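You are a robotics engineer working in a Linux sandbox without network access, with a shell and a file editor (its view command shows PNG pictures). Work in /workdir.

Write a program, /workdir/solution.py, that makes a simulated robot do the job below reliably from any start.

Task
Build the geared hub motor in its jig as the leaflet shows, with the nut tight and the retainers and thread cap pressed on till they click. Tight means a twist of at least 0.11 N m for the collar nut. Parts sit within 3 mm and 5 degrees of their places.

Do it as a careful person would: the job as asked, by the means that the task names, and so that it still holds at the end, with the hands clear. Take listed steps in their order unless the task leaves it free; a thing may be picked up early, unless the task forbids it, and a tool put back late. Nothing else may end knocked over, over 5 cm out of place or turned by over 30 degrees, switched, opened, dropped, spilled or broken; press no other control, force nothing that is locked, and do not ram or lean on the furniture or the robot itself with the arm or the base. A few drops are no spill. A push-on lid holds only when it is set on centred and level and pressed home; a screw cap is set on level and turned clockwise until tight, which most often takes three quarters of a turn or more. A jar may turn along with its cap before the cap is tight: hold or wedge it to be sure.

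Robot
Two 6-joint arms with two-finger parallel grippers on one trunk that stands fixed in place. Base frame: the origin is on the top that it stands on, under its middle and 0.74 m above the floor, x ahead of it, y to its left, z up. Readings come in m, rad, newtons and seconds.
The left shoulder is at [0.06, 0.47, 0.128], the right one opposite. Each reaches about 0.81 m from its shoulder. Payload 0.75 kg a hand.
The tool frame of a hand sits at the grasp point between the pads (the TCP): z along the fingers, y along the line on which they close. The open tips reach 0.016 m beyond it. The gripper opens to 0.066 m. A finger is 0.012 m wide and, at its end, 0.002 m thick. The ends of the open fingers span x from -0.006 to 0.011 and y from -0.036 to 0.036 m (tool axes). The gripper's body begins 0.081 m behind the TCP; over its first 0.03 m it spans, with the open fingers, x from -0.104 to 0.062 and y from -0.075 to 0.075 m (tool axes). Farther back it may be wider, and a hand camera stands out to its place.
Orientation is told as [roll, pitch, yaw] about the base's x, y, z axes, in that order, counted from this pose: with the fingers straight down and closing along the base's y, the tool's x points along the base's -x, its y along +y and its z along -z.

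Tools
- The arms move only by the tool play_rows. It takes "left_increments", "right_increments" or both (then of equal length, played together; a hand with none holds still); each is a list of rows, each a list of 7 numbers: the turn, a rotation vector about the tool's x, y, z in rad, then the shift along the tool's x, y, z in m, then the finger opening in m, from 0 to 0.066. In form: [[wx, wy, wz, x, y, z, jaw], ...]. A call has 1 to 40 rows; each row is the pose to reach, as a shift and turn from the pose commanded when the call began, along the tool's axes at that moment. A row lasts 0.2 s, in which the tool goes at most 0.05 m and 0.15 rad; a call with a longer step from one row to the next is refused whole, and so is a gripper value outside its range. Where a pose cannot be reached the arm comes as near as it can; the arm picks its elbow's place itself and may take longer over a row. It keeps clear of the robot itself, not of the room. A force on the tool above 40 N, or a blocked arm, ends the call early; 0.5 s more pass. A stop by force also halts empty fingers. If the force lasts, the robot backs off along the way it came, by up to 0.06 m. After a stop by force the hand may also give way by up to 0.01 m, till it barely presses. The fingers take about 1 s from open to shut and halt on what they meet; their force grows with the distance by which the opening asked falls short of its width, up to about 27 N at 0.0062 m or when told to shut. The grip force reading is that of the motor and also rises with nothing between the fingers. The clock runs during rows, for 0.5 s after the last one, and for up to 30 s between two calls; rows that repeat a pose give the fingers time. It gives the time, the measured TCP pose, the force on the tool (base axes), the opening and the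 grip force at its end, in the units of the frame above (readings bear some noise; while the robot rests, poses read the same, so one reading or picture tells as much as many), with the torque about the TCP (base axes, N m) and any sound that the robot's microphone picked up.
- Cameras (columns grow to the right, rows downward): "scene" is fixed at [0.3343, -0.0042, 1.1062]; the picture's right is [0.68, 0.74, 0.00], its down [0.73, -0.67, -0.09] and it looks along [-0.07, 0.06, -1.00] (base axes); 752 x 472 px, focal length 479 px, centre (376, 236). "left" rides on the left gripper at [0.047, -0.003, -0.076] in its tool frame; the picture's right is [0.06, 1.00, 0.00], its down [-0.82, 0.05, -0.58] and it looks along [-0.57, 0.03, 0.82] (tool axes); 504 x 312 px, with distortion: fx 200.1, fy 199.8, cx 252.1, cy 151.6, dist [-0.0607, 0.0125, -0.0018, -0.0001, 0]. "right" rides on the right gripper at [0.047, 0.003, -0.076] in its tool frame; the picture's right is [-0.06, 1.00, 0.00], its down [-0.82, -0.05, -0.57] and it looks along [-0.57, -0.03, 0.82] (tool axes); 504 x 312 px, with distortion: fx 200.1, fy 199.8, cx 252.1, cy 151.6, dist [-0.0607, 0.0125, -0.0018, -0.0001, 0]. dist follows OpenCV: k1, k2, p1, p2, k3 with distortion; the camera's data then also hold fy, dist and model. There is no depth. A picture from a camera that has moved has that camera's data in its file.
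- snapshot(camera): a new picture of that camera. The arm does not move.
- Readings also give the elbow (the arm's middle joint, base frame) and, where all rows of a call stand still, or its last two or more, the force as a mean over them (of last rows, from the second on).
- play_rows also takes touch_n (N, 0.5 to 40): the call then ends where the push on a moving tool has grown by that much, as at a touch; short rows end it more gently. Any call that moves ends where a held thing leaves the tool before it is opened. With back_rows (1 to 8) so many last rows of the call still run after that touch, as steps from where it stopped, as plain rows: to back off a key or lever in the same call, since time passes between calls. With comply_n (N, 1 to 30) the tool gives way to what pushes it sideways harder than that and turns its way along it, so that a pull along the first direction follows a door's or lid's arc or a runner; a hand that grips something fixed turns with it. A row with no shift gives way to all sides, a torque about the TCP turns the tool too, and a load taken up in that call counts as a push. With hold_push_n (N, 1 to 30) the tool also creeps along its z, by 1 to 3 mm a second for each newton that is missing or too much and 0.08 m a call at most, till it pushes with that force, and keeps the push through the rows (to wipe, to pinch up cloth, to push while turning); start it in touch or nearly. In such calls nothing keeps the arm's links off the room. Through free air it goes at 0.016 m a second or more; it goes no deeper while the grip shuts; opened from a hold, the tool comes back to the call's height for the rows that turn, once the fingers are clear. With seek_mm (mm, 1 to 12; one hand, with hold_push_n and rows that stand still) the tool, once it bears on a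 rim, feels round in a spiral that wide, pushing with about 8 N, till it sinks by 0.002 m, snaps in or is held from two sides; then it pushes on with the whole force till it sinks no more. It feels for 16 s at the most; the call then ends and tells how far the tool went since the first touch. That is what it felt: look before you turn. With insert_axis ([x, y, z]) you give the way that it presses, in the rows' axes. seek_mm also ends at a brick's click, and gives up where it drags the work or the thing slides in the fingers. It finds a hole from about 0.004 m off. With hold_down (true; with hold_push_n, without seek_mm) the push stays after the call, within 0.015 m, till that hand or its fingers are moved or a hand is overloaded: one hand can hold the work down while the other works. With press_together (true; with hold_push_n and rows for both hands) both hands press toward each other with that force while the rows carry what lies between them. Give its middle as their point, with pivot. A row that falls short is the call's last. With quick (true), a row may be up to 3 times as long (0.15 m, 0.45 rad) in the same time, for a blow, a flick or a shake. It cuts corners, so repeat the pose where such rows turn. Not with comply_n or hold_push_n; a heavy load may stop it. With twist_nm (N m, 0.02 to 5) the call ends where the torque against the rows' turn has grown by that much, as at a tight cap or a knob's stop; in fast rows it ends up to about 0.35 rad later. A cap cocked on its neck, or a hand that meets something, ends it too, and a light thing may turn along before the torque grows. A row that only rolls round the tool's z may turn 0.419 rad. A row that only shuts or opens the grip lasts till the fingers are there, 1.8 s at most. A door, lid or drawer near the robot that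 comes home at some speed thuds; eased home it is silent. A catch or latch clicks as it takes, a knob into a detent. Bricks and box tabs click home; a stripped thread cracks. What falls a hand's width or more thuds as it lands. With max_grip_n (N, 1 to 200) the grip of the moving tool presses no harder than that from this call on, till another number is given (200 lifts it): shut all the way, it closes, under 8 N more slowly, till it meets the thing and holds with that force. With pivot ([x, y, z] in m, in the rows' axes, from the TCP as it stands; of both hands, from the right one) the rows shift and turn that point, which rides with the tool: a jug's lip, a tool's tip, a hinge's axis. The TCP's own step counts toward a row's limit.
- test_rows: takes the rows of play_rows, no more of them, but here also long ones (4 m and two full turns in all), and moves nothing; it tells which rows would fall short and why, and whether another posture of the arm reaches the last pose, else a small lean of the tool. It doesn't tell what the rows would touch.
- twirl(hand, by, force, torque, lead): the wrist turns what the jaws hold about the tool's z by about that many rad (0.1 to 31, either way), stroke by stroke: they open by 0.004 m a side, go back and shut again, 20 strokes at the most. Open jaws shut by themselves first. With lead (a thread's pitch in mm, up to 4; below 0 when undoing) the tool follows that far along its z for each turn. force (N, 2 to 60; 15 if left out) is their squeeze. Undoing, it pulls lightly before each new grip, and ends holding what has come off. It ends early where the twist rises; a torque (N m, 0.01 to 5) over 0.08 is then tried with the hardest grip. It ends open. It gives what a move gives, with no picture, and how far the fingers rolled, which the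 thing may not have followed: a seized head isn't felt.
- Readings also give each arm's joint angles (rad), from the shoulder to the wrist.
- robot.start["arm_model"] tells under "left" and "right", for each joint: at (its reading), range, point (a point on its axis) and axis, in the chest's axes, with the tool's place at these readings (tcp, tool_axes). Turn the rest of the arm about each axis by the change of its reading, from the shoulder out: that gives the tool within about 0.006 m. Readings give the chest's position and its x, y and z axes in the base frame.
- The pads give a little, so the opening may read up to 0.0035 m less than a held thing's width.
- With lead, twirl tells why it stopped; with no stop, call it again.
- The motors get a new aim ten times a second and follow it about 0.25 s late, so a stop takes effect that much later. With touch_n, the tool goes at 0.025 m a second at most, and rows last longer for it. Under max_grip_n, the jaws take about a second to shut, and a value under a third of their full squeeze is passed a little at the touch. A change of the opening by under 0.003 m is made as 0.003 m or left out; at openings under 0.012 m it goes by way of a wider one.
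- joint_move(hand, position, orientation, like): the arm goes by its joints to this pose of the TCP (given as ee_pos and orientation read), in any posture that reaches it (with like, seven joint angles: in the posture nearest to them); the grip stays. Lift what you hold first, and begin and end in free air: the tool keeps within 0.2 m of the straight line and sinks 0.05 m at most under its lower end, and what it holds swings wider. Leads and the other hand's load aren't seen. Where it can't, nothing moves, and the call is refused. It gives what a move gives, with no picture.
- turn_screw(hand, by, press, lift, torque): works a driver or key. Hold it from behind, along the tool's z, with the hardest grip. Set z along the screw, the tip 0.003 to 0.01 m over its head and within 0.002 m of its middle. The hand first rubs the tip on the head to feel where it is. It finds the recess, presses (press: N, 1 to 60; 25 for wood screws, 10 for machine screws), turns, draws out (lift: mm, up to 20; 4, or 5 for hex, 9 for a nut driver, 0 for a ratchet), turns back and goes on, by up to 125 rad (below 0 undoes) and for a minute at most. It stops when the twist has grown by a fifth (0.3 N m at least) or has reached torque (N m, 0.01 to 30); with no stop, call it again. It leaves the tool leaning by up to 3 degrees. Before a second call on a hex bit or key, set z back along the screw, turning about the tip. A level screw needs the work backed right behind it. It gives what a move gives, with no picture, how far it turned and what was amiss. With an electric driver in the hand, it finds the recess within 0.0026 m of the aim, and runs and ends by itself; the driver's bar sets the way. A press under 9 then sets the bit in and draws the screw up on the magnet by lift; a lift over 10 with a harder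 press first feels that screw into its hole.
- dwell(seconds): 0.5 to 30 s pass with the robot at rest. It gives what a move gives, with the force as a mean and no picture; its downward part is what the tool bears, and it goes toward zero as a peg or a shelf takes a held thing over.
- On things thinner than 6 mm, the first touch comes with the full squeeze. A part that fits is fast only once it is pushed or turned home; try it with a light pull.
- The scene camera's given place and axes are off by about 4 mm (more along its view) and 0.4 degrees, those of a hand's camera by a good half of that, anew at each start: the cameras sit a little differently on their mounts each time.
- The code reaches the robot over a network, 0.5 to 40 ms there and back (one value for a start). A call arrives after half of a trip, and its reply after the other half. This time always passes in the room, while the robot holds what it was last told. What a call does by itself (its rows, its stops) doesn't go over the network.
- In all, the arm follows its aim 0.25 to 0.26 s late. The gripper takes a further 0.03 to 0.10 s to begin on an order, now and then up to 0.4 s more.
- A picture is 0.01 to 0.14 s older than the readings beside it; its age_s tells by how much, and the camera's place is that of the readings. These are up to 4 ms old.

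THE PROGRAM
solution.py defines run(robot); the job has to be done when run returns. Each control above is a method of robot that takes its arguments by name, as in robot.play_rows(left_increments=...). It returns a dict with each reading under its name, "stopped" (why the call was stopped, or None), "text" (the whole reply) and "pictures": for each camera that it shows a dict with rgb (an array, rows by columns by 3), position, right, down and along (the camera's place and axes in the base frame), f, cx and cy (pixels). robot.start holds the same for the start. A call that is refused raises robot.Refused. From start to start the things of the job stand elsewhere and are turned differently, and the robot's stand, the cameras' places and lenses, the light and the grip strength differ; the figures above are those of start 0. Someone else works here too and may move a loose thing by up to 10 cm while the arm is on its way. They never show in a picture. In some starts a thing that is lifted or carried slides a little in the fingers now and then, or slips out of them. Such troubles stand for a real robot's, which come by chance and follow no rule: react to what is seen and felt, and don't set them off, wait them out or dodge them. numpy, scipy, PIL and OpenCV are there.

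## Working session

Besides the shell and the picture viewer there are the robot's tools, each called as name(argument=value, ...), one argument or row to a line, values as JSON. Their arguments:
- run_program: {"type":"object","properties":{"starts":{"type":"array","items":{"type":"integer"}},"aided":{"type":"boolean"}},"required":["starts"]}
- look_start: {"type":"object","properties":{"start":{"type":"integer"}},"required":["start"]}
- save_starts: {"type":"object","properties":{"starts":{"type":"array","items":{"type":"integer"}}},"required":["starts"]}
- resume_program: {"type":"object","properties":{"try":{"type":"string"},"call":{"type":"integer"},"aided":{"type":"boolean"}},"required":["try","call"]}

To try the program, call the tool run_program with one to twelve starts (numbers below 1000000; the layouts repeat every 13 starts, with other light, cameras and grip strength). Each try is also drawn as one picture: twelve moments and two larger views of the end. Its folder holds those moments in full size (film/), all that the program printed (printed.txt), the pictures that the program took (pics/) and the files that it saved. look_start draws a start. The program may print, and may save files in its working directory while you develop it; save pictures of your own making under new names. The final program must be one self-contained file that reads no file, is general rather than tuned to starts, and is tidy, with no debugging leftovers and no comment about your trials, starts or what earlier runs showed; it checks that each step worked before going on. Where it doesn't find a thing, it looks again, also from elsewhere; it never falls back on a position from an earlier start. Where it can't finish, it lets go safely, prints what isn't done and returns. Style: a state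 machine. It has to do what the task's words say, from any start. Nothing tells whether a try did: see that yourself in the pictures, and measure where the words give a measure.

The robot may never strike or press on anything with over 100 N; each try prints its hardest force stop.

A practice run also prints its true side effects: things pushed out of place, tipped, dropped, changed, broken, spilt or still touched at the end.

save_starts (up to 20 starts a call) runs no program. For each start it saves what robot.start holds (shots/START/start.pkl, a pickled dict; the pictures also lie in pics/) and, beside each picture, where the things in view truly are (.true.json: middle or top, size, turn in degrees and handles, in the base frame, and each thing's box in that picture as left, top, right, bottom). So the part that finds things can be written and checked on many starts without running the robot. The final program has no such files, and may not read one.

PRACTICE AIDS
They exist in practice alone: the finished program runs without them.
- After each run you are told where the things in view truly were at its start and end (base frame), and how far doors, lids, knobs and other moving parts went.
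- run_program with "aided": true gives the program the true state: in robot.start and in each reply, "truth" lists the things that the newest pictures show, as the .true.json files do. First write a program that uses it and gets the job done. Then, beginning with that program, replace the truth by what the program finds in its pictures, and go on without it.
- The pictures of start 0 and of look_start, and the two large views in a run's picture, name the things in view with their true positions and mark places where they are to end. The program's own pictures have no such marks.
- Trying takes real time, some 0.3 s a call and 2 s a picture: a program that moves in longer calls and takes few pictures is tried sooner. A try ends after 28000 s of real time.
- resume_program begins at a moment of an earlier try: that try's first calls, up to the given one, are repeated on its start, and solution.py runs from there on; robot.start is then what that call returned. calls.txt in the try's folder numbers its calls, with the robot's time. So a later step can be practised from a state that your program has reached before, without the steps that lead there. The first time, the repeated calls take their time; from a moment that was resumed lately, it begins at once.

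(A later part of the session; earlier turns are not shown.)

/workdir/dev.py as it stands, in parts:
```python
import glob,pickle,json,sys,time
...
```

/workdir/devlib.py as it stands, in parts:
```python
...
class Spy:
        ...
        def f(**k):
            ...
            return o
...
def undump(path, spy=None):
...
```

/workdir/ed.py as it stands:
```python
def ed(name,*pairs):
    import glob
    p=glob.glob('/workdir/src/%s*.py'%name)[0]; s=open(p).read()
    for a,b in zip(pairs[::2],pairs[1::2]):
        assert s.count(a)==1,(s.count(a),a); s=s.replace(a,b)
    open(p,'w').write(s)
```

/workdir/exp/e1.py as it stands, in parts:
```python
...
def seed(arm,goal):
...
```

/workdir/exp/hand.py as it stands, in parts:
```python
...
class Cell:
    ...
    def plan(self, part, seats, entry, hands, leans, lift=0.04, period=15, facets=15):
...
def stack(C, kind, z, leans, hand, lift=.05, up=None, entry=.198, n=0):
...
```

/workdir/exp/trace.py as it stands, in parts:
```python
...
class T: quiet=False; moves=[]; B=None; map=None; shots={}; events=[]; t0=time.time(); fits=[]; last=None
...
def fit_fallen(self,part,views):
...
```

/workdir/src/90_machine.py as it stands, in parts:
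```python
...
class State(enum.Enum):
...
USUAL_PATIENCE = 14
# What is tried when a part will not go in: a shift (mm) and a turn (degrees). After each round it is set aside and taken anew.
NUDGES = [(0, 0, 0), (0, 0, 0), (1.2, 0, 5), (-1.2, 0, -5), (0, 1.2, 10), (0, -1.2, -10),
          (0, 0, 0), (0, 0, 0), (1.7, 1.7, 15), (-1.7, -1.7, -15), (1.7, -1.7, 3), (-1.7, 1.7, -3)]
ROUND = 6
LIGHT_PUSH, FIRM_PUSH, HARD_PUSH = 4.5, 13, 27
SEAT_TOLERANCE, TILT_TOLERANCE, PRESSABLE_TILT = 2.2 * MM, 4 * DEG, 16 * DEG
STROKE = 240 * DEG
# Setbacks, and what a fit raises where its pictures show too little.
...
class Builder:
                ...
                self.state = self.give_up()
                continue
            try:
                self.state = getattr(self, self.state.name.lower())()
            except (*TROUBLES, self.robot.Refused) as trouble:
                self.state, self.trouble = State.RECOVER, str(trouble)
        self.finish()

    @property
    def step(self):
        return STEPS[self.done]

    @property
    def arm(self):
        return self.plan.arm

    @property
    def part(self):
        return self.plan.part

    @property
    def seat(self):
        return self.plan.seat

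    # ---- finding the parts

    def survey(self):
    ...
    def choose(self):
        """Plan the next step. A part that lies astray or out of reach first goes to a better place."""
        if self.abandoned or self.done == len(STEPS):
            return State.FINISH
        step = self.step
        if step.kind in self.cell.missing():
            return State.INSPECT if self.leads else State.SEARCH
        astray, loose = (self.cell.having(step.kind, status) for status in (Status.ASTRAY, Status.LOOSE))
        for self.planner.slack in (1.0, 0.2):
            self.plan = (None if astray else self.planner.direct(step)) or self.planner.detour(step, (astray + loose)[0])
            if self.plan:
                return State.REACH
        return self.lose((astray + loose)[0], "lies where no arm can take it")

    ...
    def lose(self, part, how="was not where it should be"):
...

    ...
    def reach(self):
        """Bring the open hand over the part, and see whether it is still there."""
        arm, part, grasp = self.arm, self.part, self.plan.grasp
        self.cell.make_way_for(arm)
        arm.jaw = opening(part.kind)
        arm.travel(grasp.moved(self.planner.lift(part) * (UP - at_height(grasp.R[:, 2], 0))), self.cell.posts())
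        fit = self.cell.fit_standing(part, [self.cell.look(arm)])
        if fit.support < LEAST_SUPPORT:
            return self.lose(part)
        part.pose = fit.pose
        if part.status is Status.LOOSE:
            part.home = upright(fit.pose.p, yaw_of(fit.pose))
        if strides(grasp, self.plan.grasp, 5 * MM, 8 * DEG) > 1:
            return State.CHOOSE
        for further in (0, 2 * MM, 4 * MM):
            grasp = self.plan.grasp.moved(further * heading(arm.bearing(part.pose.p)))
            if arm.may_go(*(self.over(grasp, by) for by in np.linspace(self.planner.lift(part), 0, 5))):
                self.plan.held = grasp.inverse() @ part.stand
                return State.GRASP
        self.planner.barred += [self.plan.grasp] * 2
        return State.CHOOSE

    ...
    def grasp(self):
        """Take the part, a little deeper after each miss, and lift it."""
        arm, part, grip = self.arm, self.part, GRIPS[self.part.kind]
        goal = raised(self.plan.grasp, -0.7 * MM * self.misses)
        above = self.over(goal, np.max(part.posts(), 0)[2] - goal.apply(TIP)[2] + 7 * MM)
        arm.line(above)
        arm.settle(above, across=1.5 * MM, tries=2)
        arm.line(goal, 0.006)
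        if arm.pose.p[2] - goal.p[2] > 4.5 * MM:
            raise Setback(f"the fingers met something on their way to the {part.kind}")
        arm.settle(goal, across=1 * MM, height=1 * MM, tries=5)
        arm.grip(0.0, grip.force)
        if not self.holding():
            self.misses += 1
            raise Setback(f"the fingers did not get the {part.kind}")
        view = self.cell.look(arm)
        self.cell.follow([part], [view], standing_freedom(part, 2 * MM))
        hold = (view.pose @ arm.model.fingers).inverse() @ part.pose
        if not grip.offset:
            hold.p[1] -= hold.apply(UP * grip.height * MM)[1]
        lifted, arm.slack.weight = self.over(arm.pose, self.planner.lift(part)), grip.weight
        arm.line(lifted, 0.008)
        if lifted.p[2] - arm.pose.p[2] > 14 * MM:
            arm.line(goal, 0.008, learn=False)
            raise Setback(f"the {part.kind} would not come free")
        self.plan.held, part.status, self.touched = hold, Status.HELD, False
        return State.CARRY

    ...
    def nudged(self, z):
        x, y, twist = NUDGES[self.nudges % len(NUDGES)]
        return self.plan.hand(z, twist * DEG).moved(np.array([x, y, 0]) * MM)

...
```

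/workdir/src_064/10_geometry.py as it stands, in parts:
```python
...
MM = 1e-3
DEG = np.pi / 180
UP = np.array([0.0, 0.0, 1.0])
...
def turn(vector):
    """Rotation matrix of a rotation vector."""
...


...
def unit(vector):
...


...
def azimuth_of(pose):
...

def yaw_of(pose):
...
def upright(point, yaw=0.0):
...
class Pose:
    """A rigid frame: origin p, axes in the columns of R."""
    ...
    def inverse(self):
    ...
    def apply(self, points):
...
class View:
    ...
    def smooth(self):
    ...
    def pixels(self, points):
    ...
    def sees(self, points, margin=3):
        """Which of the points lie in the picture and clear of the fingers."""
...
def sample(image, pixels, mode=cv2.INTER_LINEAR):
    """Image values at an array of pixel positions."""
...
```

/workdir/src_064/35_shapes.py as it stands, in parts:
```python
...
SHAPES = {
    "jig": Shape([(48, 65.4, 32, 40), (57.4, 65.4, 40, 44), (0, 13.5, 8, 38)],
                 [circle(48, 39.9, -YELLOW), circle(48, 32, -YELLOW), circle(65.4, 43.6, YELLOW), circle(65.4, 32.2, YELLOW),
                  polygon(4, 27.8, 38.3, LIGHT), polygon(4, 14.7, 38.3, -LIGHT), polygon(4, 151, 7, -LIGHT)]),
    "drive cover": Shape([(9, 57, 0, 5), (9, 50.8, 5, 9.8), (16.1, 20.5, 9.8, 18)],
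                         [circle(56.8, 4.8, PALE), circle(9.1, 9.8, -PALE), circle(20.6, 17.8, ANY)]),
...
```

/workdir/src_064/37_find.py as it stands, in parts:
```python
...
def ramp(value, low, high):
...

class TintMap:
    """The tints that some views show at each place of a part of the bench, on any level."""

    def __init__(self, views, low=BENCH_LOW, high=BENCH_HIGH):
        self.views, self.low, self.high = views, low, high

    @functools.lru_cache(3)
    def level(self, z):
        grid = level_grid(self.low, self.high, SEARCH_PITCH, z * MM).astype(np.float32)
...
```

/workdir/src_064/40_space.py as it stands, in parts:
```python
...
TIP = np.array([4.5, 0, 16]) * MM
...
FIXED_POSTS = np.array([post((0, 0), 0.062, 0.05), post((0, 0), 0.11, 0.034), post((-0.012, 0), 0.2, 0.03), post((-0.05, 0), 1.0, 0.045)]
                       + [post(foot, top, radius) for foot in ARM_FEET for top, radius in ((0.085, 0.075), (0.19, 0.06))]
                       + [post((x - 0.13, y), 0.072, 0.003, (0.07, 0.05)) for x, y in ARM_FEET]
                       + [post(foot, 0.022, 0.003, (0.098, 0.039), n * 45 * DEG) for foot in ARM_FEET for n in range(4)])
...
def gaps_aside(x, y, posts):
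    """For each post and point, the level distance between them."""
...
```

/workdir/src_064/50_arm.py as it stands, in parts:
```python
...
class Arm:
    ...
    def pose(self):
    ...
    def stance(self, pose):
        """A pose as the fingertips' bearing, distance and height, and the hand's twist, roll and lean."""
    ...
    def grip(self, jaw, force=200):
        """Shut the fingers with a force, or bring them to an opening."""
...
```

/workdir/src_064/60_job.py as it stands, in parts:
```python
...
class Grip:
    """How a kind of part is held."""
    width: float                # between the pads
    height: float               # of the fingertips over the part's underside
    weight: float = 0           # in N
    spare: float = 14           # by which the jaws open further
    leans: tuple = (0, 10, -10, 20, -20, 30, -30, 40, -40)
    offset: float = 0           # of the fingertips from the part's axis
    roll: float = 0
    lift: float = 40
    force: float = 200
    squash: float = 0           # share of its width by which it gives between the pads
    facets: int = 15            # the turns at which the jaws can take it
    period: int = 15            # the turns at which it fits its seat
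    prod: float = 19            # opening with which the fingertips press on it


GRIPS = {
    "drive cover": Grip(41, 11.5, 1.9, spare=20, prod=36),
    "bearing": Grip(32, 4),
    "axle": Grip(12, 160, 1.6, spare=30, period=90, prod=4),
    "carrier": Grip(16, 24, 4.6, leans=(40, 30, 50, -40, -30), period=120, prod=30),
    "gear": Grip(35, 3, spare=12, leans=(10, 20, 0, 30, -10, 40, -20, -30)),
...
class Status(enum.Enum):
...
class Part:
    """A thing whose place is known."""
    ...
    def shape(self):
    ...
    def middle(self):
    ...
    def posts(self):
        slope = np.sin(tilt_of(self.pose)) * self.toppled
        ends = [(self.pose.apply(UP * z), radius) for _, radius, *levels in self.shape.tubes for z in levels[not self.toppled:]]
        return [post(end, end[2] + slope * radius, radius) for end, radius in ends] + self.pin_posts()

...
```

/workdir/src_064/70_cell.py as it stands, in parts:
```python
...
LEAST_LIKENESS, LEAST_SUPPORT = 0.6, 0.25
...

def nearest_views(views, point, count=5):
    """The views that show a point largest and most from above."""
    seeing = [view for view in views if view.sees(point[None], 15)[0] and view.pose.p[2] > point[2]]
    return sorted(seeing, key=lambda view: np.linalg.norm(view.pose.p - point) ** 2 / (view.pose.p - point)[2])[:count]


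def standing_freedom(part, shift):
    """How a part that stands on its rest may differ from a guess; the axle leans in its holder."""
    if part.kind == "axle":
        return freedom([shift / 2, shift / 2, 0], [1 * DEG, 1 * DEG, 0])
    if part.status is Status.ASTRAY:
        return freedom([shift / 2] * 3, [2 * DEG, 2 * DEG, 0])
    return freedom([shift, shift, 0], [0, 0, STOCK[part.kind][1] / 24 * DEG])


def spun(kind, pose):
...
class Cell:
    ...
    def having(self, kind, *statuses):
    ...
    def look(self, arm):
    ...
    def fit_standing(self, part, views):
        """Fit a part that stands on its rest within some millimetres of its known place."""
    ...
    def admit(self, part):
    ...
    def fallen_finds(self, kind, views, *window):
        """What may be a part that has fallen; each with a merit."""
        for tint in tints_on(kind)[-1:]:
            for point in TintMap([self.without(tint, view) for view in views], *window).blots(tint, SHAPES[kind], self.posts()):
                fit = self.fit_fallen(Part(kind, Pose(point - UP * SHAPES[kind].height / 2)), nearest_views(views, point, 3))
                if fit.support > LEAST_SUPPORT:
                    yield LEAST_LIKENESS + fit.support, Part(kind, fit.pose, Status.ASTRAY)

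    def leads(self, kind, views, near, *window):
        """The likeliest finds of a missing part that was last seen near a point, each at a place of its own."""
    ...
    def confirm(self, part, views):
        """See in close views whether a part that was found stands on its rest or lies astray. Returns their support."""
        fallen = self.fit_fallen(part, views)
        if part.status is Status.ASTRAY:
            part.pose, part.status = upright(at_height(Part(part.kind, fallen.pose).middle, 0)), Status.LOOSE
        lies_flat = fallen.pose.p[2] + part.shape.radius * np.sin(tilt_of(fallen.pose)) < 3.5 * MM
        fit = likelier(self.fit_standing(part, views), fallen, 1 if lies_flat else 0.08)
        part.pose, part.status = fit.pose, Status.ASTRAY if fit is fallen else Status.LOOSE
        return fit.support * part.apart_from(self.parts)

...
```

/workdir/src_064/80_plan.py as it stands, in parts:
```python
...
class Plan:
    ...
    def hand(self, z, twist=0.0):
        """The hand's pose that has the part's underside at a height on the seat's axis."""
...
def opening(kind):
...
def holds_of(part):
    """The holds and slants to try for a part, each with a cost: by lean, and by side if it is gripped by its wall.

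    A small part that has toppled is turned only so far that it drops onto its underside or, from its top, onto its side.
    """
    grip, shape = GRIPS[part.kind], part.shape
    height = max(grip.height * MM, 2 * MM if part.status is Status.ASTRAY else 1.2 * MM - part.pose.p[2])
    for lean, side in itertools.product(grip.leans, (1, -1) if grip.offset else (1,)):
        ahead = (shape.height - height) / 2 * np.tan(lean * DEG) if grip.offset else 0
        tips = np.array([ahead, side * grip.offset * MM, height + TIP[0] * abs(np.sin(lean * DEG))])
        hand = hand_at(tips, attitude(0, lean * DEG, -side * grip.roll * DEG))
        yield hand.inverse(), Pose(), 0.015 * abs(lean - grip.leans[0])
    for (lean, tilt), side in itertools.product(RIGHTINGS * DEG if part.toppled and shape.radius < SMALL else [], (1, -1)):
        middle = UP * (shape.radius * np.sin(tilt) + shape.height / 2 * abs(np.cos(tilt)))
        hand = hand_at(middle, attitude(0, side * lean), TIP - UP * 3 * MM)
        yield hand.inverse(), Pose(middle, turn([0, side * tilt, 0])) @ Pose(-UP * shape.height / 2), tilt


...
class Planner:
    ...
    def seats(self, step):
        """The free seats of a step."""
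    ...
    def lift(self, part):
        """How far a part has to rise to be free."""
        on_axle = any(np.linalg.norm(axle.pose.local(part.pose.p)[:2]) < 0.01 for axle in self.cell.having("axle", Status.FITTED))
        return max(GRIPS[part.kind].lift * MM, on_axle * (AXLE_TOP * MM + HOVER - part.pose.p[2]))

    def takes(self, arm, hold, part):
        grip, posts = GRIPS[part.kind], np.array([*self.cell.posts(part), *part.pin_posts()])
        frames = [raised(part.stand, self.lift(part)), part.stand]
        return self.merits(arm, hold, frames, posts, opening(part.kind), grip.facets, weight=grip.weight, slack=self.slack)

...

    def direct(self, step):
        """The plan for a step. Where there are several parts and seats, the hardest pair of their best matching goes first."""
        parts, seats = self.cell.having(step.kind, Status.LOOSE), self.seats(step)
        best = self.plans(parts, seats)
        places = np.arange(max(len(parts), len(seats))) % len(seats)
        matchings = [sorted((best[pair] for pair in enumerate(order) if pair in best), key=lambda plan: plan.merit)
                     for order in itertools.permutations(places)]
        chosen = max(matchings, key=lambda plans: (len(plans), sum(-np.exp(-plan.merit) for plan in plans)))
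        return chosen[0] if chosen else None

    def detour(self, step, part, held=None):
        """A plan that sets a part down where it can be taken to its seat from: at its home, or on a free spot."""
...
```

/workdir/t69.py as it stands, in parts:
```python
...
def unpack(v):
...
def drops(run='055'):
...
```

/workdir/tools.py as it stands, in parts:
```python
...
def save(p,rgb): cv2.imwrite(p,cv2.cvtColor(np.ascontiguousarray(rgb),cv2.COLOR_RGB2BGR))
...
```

View /workdir/v/a.png

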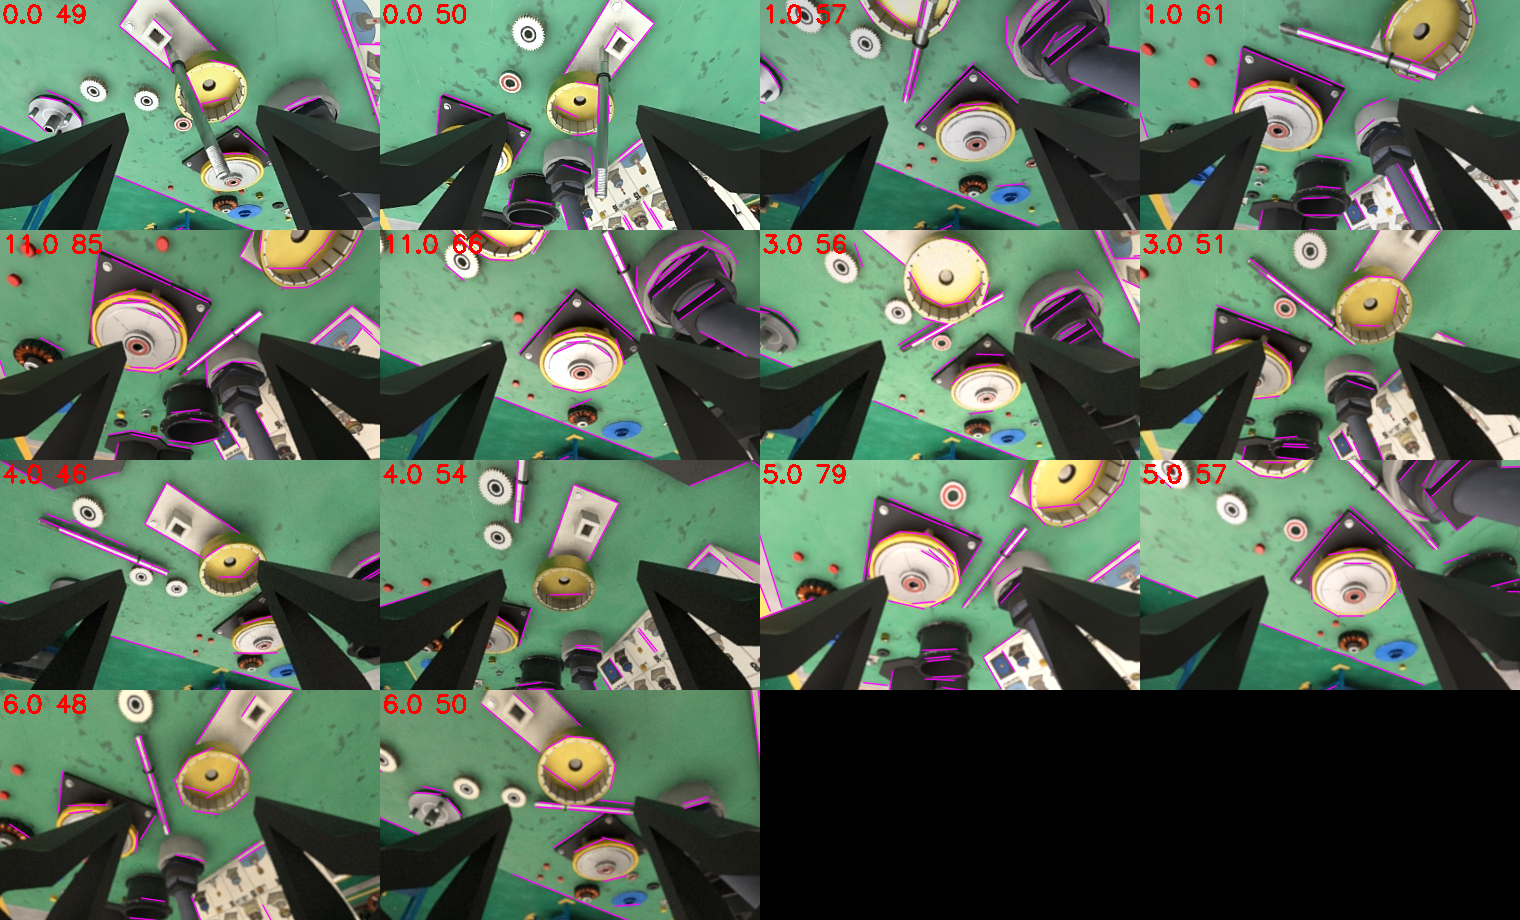

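```bash
cd /workdir && cat > t83.py <<'E'
from t69 import *
GLEAM = np.array([(z, 1) for z in (4, 11, 20, 30, 44, 55, 70, 85, 100, 115, 130, 145, 154)] + [(-12, -1), (-5, -1), (49.5, -3), (192, -1), (200, -1)])

def gleam(views, ends):
    """For pairs of a foot and a top, how well the views show an axle's gleam between them, broken by its black collar."""
    axes = unit(ends[:, 1:] - ends[:, :1])
    points, total, count = ends[:, :1] + GLEAM[:, :1] * MM * axes, 0, 0
    for view in views:
        aside, seen = 8 * MM * unit(np.cross(axes, points - view.pose.p)), view.sees(points)
        middle, *sides = (sample(view.smooth(), view.pixels(points + k * aside))[..., 0] for k in (0, -1, 1))
        total, count = total + seen * ramp(middle - np.maximum(*sides), 0, 50), count + seen
    return total / np.maximum(count, 2) @ GLEAM[:, 1] / 13

def find_fallen_axle(views):
    chance, seeds = np.random.default_rng(0), []
    def best(near, ends):
        merits = gleam(near, ends)
        return merits.max(), near, ends[merits.argmax()]
    for view in views:
        lines = cv2.createLineSegmentDetector().detect(view.rgb[..., 0].copy())[0].reshape(-1, 2, 2)
        for rays in view.rays(lines[np.linalg.norm(lines[:, 0] - lines[:, 1], axis=1) > 25]) @ view.pose.R.T:
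            if rays[:, 2].max() < -0.5:
                heights = 9 * MM + chance.uniform(0, 0.07, (200, 2, 1)) * (np.arange(200) >= 40)[:, None, None]
                a, b = np.moveaxis(view.pose.p + rays / rays[:, 2:] * (heights - view.pose.p[2]), 1, 0)
                axes = unit(b - a) * chance.choice([-1, 1], (200, 1))
                along = np.array([0, 0.186]) - chance.uniform(0.07, 0.13, (200, 1))
                near = nearest_views(views, (a[0] + b[0]) / 2, 3)
                if near: seeds.append(best(near, (a + b)[:, None] / 2 + along[..., None] * axes[:, None]))
    found = []
    for merit, near, ends in sorted(seeds, key=lambda seed: -seed[0])[:6]:
        for ends in (ends, ends[::-1] - 0.15 * (ends[1] - ends[0])):
            for spread in np.array([4, 4, 3, 2, 1.5, 1]) * MM:
                steps = chance.normal(0, spread, (400, 2, 3)) / 2 + chance.normal(0, 3 * spread, (400, 1, 1)) * unit(ends[1] - ends[0])
                merit, near, ends = best(near, ends + steps * (np.arange(400) > 0)[:, None, None])
            found.append((merit, ends))
    return sorted(found, key=lambda f: -f[0])
if __name__=='__main__':
  for d in drops('065'):
    for key in ('views','high','close'):
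        V=[unpack(v) for v in d[key]]; t=time.time(); F=find_fallen_axle(V); m,e=F[0]; ax=unit(e[1]-e[0]); c=e[0]+.093*ax
        rev=[f[0] for f in F if unit(f[1][1]-f[1][0])@ax<.9]
        print(d['name'],key,'%.1fs'%(time.time()-t),'m %.2f next %.2f'%(m,rev[0] if rev else 0),'err',np.round((c-d['truth']['centre'])*1e3),'tilt %.0f'%(np.arccos(ax[2])/DEG),d['truth']['tilt'],'grip',np.round((e[0]+.164*ax)*1e3))
E
python t83.py
```

```text
0.0 views 0.5s m 0.70 next 0.61 err [-163.  104.  -87.] tilt 92 19 grip [ -99. -156.    8.]
0.0 high 2.7s m 0.59 next 0.55 err [-162.  100.  -86.] tilt 90 19 grip [ -97. -160.   11.]
0.0 close 0.5s m 0.86 next 0.67 err [-164.  105.  -88.] tilt 92 19 grip [-102. -155.    7.]
1.0 views 0.7s m 0.84 next 0.76 err [3. 1. 5.] tilt 116 117 grip [193. -82.  21.]
1.0 high 2.8s m 0.88 next 0.76 err [3. 1. 4.] tilt 117 117 grip [192. -82.  18.]
1.0 close 0.6s m 0.93 next 0.78 err [4. 1. 5.] tilt 116 117 grip [194. -83.  21.]
11.0 views 0.7s m 0.93 next 0.79 err [ 2. -0.  7.] tilt 90 91 grip [71. 53. 14.]
11.0 high 2.6s m 0.72 next 0.70 err [ 2. -0.  6.] tilt 92 91 grip [71. 53. 11.]
11.0 close 0.8s m 0.90 next 0.73 err [ 2. -1.  9.] tilt 90 91 grip [72. 52. 18.]
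2.0 views 0.4s m 0.72 next 0.62 err [-184.   67.  -94.] tilt 93 0 grip [-113. -289.    4.]
2.0 high 2.8s m 0.67 next 0.56 err [-185.   61.  -92.] tilt 92 0 grip [-115. -296.    6.]
2.0 close 0.4s m 0.55 next 0.43 err [-188.  280.  -90.] tilt 89 0 grip [-124.   65.   12.]
3.0 views 0.6s m 0.82 next 0.80 err [-16.   8.  -2.] tilt 89 91 grip [ 47. -74.   7.]
3.0 high 3.0s m 0.77 next 0.76 err [-3.  2. -1.] tilt 90 91 grip [ 197. -119.    7.]
3.0 close 0.6s m 0.80 next 0.75 err [-21.   9.  -0.] tilt 91 91 grip [ 42. -73.   7.]
4.0 views 0.5s m 0.77 next 0.65 err [ 0. 10.  2.] tilt 91 91 grip [ 200. -408.    8.]
4.0 high 3.0s m 0.74 next 0.59 err [-286.  132.    1.] tilt 93 91 grip [ -87. -286.    6.]
4.0 close 0.6s m 0.98 next 0.77 err [-2. -0.  3.] tilt 92 91 grip [ 201. -418.    8.]
5.0 views 0.7s m 0.94 next 0.70 err [1. 2. 4.] tilt 90 91 grip [58. 87. 12.]
5.0 high 2.8s m 0.85 next 0.73 err [ 2. -0.  5.] tilt 92 91 grip [59. 85. 10.]
5.0 close 0.8s m 0.78 next 0.64 err [1. 1. 7.] tilt 92 91 grip [57. 86. 13.]
6.0 views 0.6s m 0.90 next 0.72 err [-0.  3.  2.] tilt 90 91 grip [ 68. -56.  10.]
6.0 high 2.8s m 0.98 next 0.78 err [1. 3. 3.] tilt 91 91 grip [ 69. -56.  10.]
6.0 close 0.7s m 0.99 next 0.78 err [0. 1. 6.] tilt 92 91 grip [ 69. -58.  12.]
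7.0 views 0.4s m 0.74 next 0.67 err [-187.  190.  -92.] tilt 92 0 grip [-134. -116.    7.]
7.0 high 2.9s m 0.65 next 0.52 err [-158.  161.  -66.] tilt 95 0 grip [-114. -143.   29.]
7.0 close 0.5s m 0.84 next 0.68 err [-187.  189.  -92.] tilt 91 0 grip [-134. -117.    7.]
9.0 views 0.5s m 0.70 next 0.65 err [-151.  174.  -92.] tilt 93 0 grip [ -86. -230.    5.]
9.0 high 2.8s m 0.79 next 0.68 err [-125.  169.  -66.] tilt 103 0 grip [ -73. -231.   19.]
9.0 close 0.5s m 0.83 next 0.71 err [-147.  183.  -89.] tilt 93 0 grip [ -81. -221.    8.]
```

```bash
cd /workdir && cat >> src/37_find.py <<'E'


# Places along a fallen axle (mm), and how much it counts that they gleam and that they are not green.
AXLE_MARKS = np.array([(z, 1, 0) for z in (4, 11, 20, 30, 44, 55, 70, 85, 100, 115, 130, 145, 154)]
                      + [(-12, -1, 0), (-5, -1, 0), (49.5, -3, 0), (168, 0, 1), (180, 0, 1), (192, -1, 0), (200, -1, 0)])


class FallenAxle:
    """The best of some guesses at an axle's two ends: its shaft gleams, its collar is black and its thread is dull."""

    def __init__(self, views, guesses):
        axes = unit(guesses[:, 1:] - guesses[:, :1])
        points, total, count = guesses[:, :1] + AXLE_MARKS[:, :1] * MM * axes, 0, 0
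        for view in views:
            aside, seen = 8 * MM * unit(np.cross(axes, points - view.pose.p)), view.sees(points)
            middle, *sides = (sample(view.smooth(), view.pixels(points + k * aside)) for k in (0, -1, 1))
            gleam, grey = ramp((middle - np.maximum(*sides))[..., 0], 0, 50), ramp(middle[..., 0] / (middle[..., 1] + 1), 0.7, 0.9)
            total, count = total + seen * (gleam * AXLE_MARKS[:, 1] + grey * AXLE_MARKS[:, 2]), count + seen
        merits = (total / np.maximum(count, 2)).sum(1) / 15 - 0.35
        self.views, self.ends, self.support = views, guesses[merits.argmax()], merits.max()
        x, y, z = axes[merits.argmax(), 0]
        self.pose = Pose(self.ends[0], turn(UP * np.arctan2(y, x)) @ turn([0, np.arccos(z), 0]))

    def refined(self):
        """The best fit nearby, either way round."""
        chance, fits, length = np.random.default_rng(0), [], self.ends[1] - self.ends[0]
        for ends in (self.ends, self.ends[::-1] - 0.15 * length):
            for spread in np.array([2, 2, 1.5, 1, 0.7, 0.5]) * MM:
                steps = chance.normal(0, spread, (400, 2, 3)) + chance.normal(0, 6 * spread, (400, 1, 1)) * unit(length)
                fits.append(FallenAxle(self.views, np.vstack([[ends], ends + steps])))
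                ends = fits[-1].ends
        return max(fits, key=lambda fit: fit.support)


def fallen_axles(views, posts):
    """Fits of a fallen axle along the straight edges that some views show beside the posts."""
    chance, fits = np.random.default_rng(0), []
    for view in views:
        lines = cv2.createLineSegmentDetector().detect(view.rgb[..., 0].copy())[0].reshape(-1, 2, 2)
        for rays in view.rays(lines[np.linalg.norm(lines[:, 0] - lines[:, 1], axis=1) > 25]) @ view.pose.R.T:
            heights = 9 * MM + chance.uniform(0, 0.07, (2, 200, 1)) * (np.arange(200) >= 40)[:, None]
            first, last = view.pose.p + (rays / rays[:, 2:])[:, None] * (heights - view.pose.p[2])
            middles, axes = (first + last) / 2, unit(last - first) * chance.choice([-1, 1], (200, 1))
            feet, near = middles - chance.uniform(0.07, 0.13, (200, 1)) * axes, nearest_views(views, middles[0], 3)
            if near and rays[:, 2].max() < -0.5 and gaps_aside(*middles[0, :2], posts).min() > -8 * MM:
                fits.append(FallenAxle(near, np.stack([feet, feet + SHAPES["axle"].height * axes], 1)))
    return [fit.refined() for fit in sorted(fits, key=lambda fit: -fit.support)[:6]]
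E
python - <<'E'
from ed import ed
nv='''def nearest_views(views, point, count=5):
    """The views that show a point largest and most from above."""
    seeing = [view for view in views if view.sees(point[None], 15)[0] and view.pose.p[2] > point[2]]
    return sorted(seeing, key=lambda view: np.linalg.norm(view.pose.p - point) ** 2 / (view.pose.p - point)[2])[:count]


'''
ed('70',nv,'','''        """What may be a part that has fallen; each with a merit."""
''','''        """What may be a part that has fallen; each with a merit."""
        fits = fallen_axles(views, self.fixed) if kind == "axle" else []
''','''                fit = self.fit_fallen(Part(kind, Pose(point - UP * SHAPES[kind].height / 2)), nearest_views(views, point, 3))
                if fit.support > LEAST_SUPPORT:
                    yield LEAST_LIKENESS + fit.support, Part(kind, fit.pose, Status.ASTRAY)
''','''                fits.append(self.fit_fallen(Part(kind, Pose(point - UP * SHAPES[kind].height / 2)), nearest_views(views, point, 3)))
        return [(LEAST_LIKENESS + fit.support, Part(kind, fit.pose, Status.ASTRAY)) for fit in fits if fit.support > LEAST_SUPPORT]
''','''        fallen = self.fit_fallen(part, views)
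        if part.status is Status.ASTRAY:
''','''        if part.kind == "axle":
            fit = FallenAxle(views, np.array([[part.pose.p, part.top]])).refined() if part.swings else self.fit_standing(part, views)
            part.pose = fit.pose
            return fit.support
        fallen = self.fit_fallen(part, views)
        if part.status is Status.ASTRAY:
''')
ed('37','class TintMap:',nv+'class TintMap:')
ed('60','''    @property
    def stand(self):
        """The pose to grip the part in: a slight tilt is taken out, about the place of the grip."""
        rise = UP * GRIPS[self.kind].height * MM
        return self.pose if self.toppled else upright(self.pose.apply(rise) - rise, yaw_of(self.pose))
''','''    @property
    def swings(self):
        """A toppled axle is lifted by its top in a light grip, in which it swings upright."""
        return self.toppled and self.kind == "axle"

    @property
    def stand(self):
        """The pose to grip the part in: a tilt that will not last is taken out, about the place of the grip."""
        rise = UP * (GRIPS[self.kind].height + 10 * self.swings) * MM
        return self.pose if self.toppled and not self.swings else upright(self.pose.apply(rise) - rise, azimuth_of(self.pose))
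''','''        ends = [(self.pose.apply(UP * z), radius) for _, radius, *levels in self.shape.tubes for z in levels[not self.toppled:]]
''','''        ends = [(self.pose.apply(UP * z), radius) for _, radius, bottom, top in self.shape.tubes
                for z in np.linspace(top, bottom, 1 + self.toppled + 10 * self.swings)]
''','''    prod: float = 19 ''','''    twist: float = 5            # the step by which it is turned if it will not go in
    prod: float = 19 ''','spare=30, period=90, prod=4','spare=30, period=90, twist=18, prod=4')
ed('80','''    height = max(grip.height * MM, 2 * MM if part.status is Status.ASTRAY else 1.2 * MM - part.pose.p[2])
''','''    height = max(grip.height * MM, 2 * MM if part.status is Status.ASTRAY and not part.swings else 1.2 * MM - part.stand.p[2])
''','''        return max(GRIPS[part.kind].lift * MM, on_axle''','''        return max(GRIPS[part.kind].lift * MM - part.swings * part.stand.p[2], on_axle''',
'''        return self.merits(arm, hold, frames, posts, opening(part.kind), grip.facets, weight=grip.weight, slack=self.slack)''',
'''        every = 180 if part.swings else grip.facets
        return self.merits(arm, hold, frames, posts, opening(part.kind), every, weight=grip.weight, slack=self.slack)''',
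'''    def direct(self, step):
''','''    def direct(self, step, parts):
''','''        parts, seats = self.cell.having(step.kind, Status.LOOSE), self.seats(step)
''','''        seats = self.seats(step)
''')
ed('90','''            self.plan = (None if astray else self.planner.direct(step)) or self.planner.detour(step, (astray + loose)[0])
            if self.plan:
                return State.REACH
        return self.lose((astray + loose)[0], "lies where no arm can take it")''','''            self.plan = (ready and self.planner.direct(step, parts)) or self.planner.detour(step, parts[0])
            if self.plan:
                return State.REACH
        return self.lose(parts[0], "lies where no arm can take it")''',
'''        astray, loose = (self.cell.having(step.kind, status) for status in (Status.ASTRAY, Status.LOOSE))
''','''        parts = self.cell.having(step.kind, Status.ASTRAY) or self.cell.having(step.kind, Status.LOOSE)
        ready = parts[0].status is Status.LOOSE or parts[0].swings
''','''        fit = self.cell.fit_standing(part, [self.cell.look(arm)])
        if fit.support < LEAST_SUPPORT:
            return self.lose(part)
        part.pose = fit.pose
        if part.status is Status.LOOSE:
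            part.home = upright(fit.pose.p, yaw_of(fit.pose))
''','''        if not part.swings:
            fit = self.cell.fit_standing(part, [self.cell.look(arm)])
            if fit.support < LEAST_SUPPORT:
                return self.lose(part)
            part.pose = fit.pose
        if part.status is Status.LOOSE:
            part.home = upright(part.pose.p, yaw_of(part.pose))
''','''        arm.grip(0.0, grip.force)
''','''        arm.grip(0.0, LIGHT_GRIP if part.swings else grip.force)
''','''        hold = (view.pose @ arm.model.fingers).inverse() @ part.pose
''','''        hold = (view.pose @ arm.model.fingers).inverse() @ (part.stand if part.swings else part.pose)
''','''        self.plan.held, part.status, self.touched = hold, Status.HELD, False
''','''        self.plan.held, part.status, self.touched = hold, Status.HELD, part.swings
        if part.swings:
            arm.grip(0.0)
''','''# What is tried when a part will not go in: a shift (mm) and a turn (degrees). After each round it is set aside and taken anew.
NUDGES = [(0, 0, 0), (0, 0, 0), (1.2, 0, 5), (-1.2, 0, -5), (0, 1.2, 10), (0, -1.2, -10),
          (0, 0, 0), (0, 0, 0), (1.7, 1.7, 15), (-1.7, -1.7, -15), (1.7, -1.7, 3), (-1.7, 1.7, -3)]''','''# What is tried when a part will not go in: a shift (mm) and a turn (steps). After each round it is set aside and taken anew.
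NUDGES = [(0, 0, 0), (0, 0, 0), (1.2, 0, 1), (-1.2, 0, -1), (0, 1.2, 2), (0, -1.2, -2),
          (0, 0, 0), (0, 0, 2.5), (1.7, 1.7, 1.5), (-1.7, -1.7, -1.5), (1.7, -1.7, 0.5), (-1.7, 1.7, -0.5)]''',
'''self.plan.hand(z, twist * DEG)''','''self.plan.hand(z, twist * GRIPS[self.part.kind].twist * DEG)''','''LIGHT_PUSH, FIRM_PUSH, HARD_PUSH = 4.5, 13, 27
''','''LIGHT_PUSH, FIRM_PUSH, HARD_PUSH = 4.5, 13, 27
LIGHT_GRIP = 8
''')
E
grep -n "direct(" *.py exp/*.py | grep -v solution | cut -c1-80; cat > t84.py <<'E'
from t69 import *
for d in drops('065'):
    s=d['name'].split('.')[0]; B,n,M=undump('runs/065_start%s/ck02x.pkl'%s); C=B.cell
    for key in ('high','views'):
        V=[unpack(v) for v in d[key]]; t=time.time(); p=d['at']; L=C.leads('axle',V,p,*([p[:2]-.18,p[:2]+.18] if key=='views' else []))
        print(d['name'],key,'%.1fs'%(time.time()-t),[(l.status.name[0],np.round((l.middle-d['truth']['centre'])*1e3)) for l in L])
    if L:
        part=L[0]; part.home=part.home or B.lost.home; C.admit(part); sup=C.confirm(part,[unpack(v) for v in d['close']]); t=time.time(); r=B.choose()
        print('   s%.2f'%sup,np.round((part.middle-d['truth']['centre'])*1e3),'top',np.round(part.top*1e3),r.name,'%.1fs'%(time.time()-t),B.plan and (B.arm.hand,B.seat.step.base,round(B.plan.merit,1),np.round(B.arm.stance(B.plan.grasp)[3:]/DEG),np.round(B.plan.grasp.apply(TIP)*1e3,1)))
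E
python t84.py
```

```text
t30.py:9:        t0=time.time(); pl=P.direct(st); dt=time.time()-t0; note=''
t30.py:12:            if d: p.pose=p.home=d.seat.pose@upright((0,0,0),d.spin); p
t74.py:8:print(P.direct(B.step))
t77.py:10:        t0=time.time(); pl=(P.direct(B.step) if part.status is Status.
0.0 high 4.1s []
0.0 views 0.8s []
1.0 high 4.0s [('A', array([ 4., -1.,  6.]))]
1.0 views 1.0s [('A', array([3., 1., 4.])), ('A', array([-13.,   3., -10.])), ('A', array([-16.,  13., -36.]))]
   s0.58 [3. 1. 4.] top [210. -75.   8.] REACH 0.2s ('right', 'bearing', np.float64(3.9), array([-51.,   0.,  10.]), array([197. , -79.9,   6.6]))
11.0 high 3.9s [('A', array([16., 12., 18.])), ('A', array([ 2., -1.,  6.]))]
11.0 views 1.0s [('A', array([ 2., -1.,  6.]))]
   s0.53 [ 1. -1.  8.] top [76. 74. 13.] SEARCH 0.3s None
2.0 high 3.9s [('L', array([-0.,  2., -0.]))]
2.0 views 0.8s [('L', array([ 0.,  0., -0.]))]
   s0.75 [ 0.  0. -0.] top [  68. -285.  194.] REACH 0.7s ('right', 'bearing', np.float64(4.4), array([-13.,   0.,  -0.]), array([  67.7, -285.1,  168. ]))
3.0 high 4.2s [('A', array([-3.,  2.,  0.])), ('A', array([ 4., -9., 25.])), ('A', array([27., -8.,  5.]))]
3.0 views 0.9s [('A', array([-2.,  3., -0.])), ('A', array([ 17., -14.,  18.])), ('A', array([-26.,  -4.,  22.]))]
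   s0.40 [-21.   9.  -1.] top [ 22. -67.   5.] SEARCH 0.3s None
4.0 high 4.0s [('A', array([-2., -2.,  3.])), ('A', array([ 2.,  3., 16.]))]
4.0 views 0.9s [('A', array([-2.,  1.,  1.])), ('A', array([ 1., 11., -0.])), ('A', array([-7., 55.,  9.]))]
   s0.64 [-3. -0.  3.] top [ 202. -440.   10.] SEARCH 0.3s None
5.0 high 3.6s [('A', array([ 2., -1.,  7.]))]
5.0 views 1.0s [('A', array([0., 2., 2.]))]
   s0.43 [ 2. -5. -2.] top [ 58. 102.   2.] REACH 0.3s ('right', 'bearing', np.float64(1.7), array([-0.,  0., 10.]), array([57.7, 86.5,  2. ]))
6.0 high 3.8s [('A', array([1., 3., 3.])), ('A', array([ 32., -42.,   6.]))]
6.0 views 0.9s [('A', array([-0., -2.,  9.])), ('A', array([ 31., -42.,   3.]))]
   s0.65 [-0.  0.  8.] top [ 54. -42.  14.] REACH 0.2s ('right', 'bearing', np.float64(2.2), array([-142.,    0.,  -20.]), array([ 63.8, -54.5,   6.1]))
7.0 high 3.9s [('L', array([-1.,  0., -0.]))]
7.0 views 0.8s [('L', array([-0.,  0., -0.]))]
   s0.77 [-0.  0. -0.] top [  58. -235.  194.] REACH 0.5s ('right', 'bearing', np.float64(4.1), array([-0.,  0., 20.]), array([  58.4, -234.8,  169.5]))
9.0 high 3.9s [('L', array([ 0., -1., -0.])), ('A', array([-118.,  173.,  -58.]))]
9.0 views 0.9s [('L', array([ 0., -0., -0.]))]
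   s0.84 [ 0. -1. -0.] top [  70. -334.  194.] REACH 0.7s ('right', 'bearing', np.float64(4.4), array([-11.,   0.,  -0.]), array([  69.7, -334. ,  168. ]))
```

```bash
cd /workdir && python - <<'E'
from ed import ed
ed('37','guesses[:, :1] + AXLE_MARKS[:, :1] * MM * axes, 0, 0','guesses[:, :1] + (AXLE_MARKS[:, :1] * axes + 4 * UP) * MM, 0, 0',
 'middles, axes = (first + last) / 2, unit','middles, axes = (first + last) / 2 - 4 * MM * UP, unit','heights = 9 * MM +','heights = 11 * MM +')
E
cat > t85.py <<'E'
from t69 import *
d=[d for d in drops('065') if d['name']=='3.0'][0]; V=[unpack(v) for v in d['close']]
f=max(fallen_axles([unpack(v) for v in d['high']],FIXED_POSTS),key=lambda f:f.support); ax=f.pose.R[:,2]; T=[]
for v in V+[unpack(v) for v in d['views']]:
    P=f.pose.p+np.linspace(-.03,.22,750)[:,None]*ax+.004*UP; a=unit(np.cross(ax,P-v.pose.p))
    T.append(sample(v.rgb,v.pixels(P+np.linspace(-.015,.015,90)[:,None,None]*a),cv2.INTER_CUBIC))
save('v/a.png',np.vstack(T))
E
python t85.py
```

```text
(no output)
```

View /workdir/v/a.png

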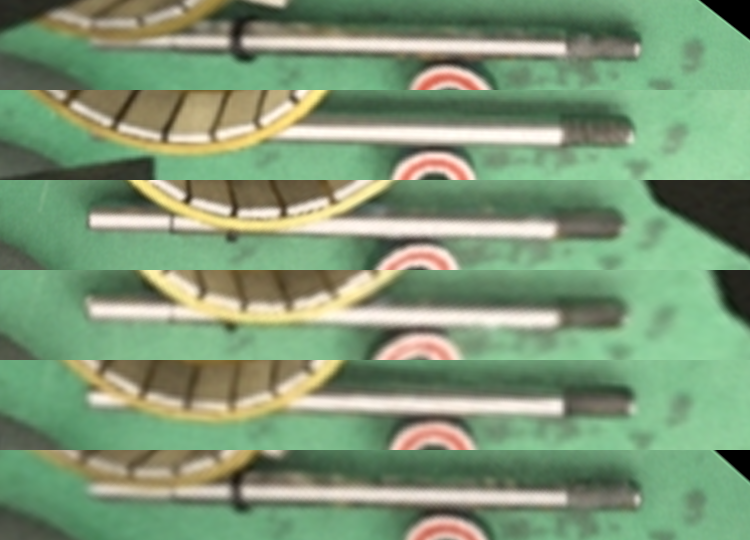

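```bash
cd /workdir && python - <<'E'
from ed import ed
ed('37','''            gleam, grey = ramp((middle - np.maximum(*sides))[..., 0], 0, 50), ramp(middle[..., 0] / (middle[..., 1] + 1), 0.7, 0.9)
            total, count = total + seen * (gleam * AXLE_MARKS[:, 1] + grey * AXLE_MARKS[:, 2]), count + seen
''','''            gleam = ramp((middle - np.maximum(*sides))[..., 0], 0, 50)
            dull = ramp((np.maximum(*sides) - middle)[..., 1], 0, 30) * ramp(middle[..., 0] / (middle[..., 1] + 1), 0.7, 0.9)
            total, count = total + seen * (gleam * AXLE_MARKS[:, 1] + dull * AXLE_MARKS[:, 2]), count + seen
''','(168, 0, 1), (180, 0, 1)','(165, 0, 1), (172, 0, 1), (180, 0, 1)','/ 15 - 0.35','/ 16 - 0.35','that they are not green','that they are dull grey')
E
python t84.py
```

```text
0.0 high 3.9s []
0.0 views 0.8s []
1.0 high 4.1s [('A', array([ 2.,  1., -2.])), ('A', array([ 5., -4.,  7.]))]
1.0 views 1.0s [('A', array([ 3.,  0., -2.])), ('A', array([-13.,   4., -23.])), ('A', array([-28.,   6., -30.]))]
   s0.49 [ 2. -0. -1.] top [210. -78.   2.] REACH 0.2s ('right', 'bearing', np.float64(3.0), array([-52.,   0.,  10.]), array([196.2, -82.4,   2. ]))
11.0 high 4.0s []
11.0 views 1.0s [('A', array([ 4.,  1., -4.]))]
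   s0.48 [ 2.  1. -2.] top [78. 75.  2.] SEARCH 0.3s None
2.0 high 4.2s [('L', array([-0.,  2., -0.]))]
2.0 views 1.0s [('L', array([ 0.,  0., -0.]))]
   s0.75 [ 0.  0. -0.] top [  68. -285.  194.] REACH 0.7s ('right', 'bearing', np.float64(4.4), array([-13.,   0.,  -0.]), array([  67.7, -285.1,  168. ]))
3.0 high 4.4s [('A', array([ 2., -3.,  5.]))]
3.0 views 1.0s [('A', array([-1., -1.,  1.])), ('A', array([ 16., -16.,  17.])), ('A', array([ -7., -14.,  23.]))]
   s0.42 [-2.  0. -2.] top [ 219. -128.    8.] REACH 0.3s ('right', 'bearing', np.float64(3.0), array([-85.,   0.,  10.]), array([ 203.2, -122.9,    2. ]))
4.0 high 4.4s [('A', array([-2., -1.,  1.]))]
4.0 views 1.0s [('A', array([-4., -1.,  1.]))]
   s0.64 [-3. -0.  0.] top [ 202. -440.    8.] SEARCH 0.3s None
5.0 high 4.2s [('A', array([3., 0., 3.]))]
5.0 views 1.0s [('A', array([0., 0., 0.]))]
   s0.47 [1. 1. 2.] top [ 56. 108.   6.] SEARCH 0.3s None
6.0 high 4.1s [('A', array([-1.,  1.,  0.])), ('A', array([ 32., -43.,   6.]))]
6.0 views 1.0s [('A', array([-1., -1.,  0.]))]
   s0.62 [-2. -1.  1.] top [ 52. -44.   4.] REACH 0.2s ('right', 'bearing', np.float64(1.9), array([38.,  0., 30.]), array([ 61.8, -56.1,   3.5]))
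7.0 high 4.4s [('L', array([-1.,  0., -0.])), ('A', array([ 297.,  399., -106.]))]
7.0 views 0.9s [('L', array([-0.,  0., -0.]))]
   s0.77 [-0.  0. -0.] top [  58. -235.  194.] REACH 0.6s ('right', 'bearing', np.float64(4.1), array([-0.,  0., 20.]), array([  58.4, -234.8,  169.5]))
9.0 high 4.2s [('L', array([ 0., -1., -0.]))]
9.0 views 1.0s [('L', array([ 0., -0., -0.]))]
   s0.84 [ 0. -1. -0.] top [  70. -334.  194.] REACH 0.8s ('right', 'bearing', np.float64(4.4), array([-11.,   0.,  -0.]), array([  69.7, -334. ,  168. ]))
```

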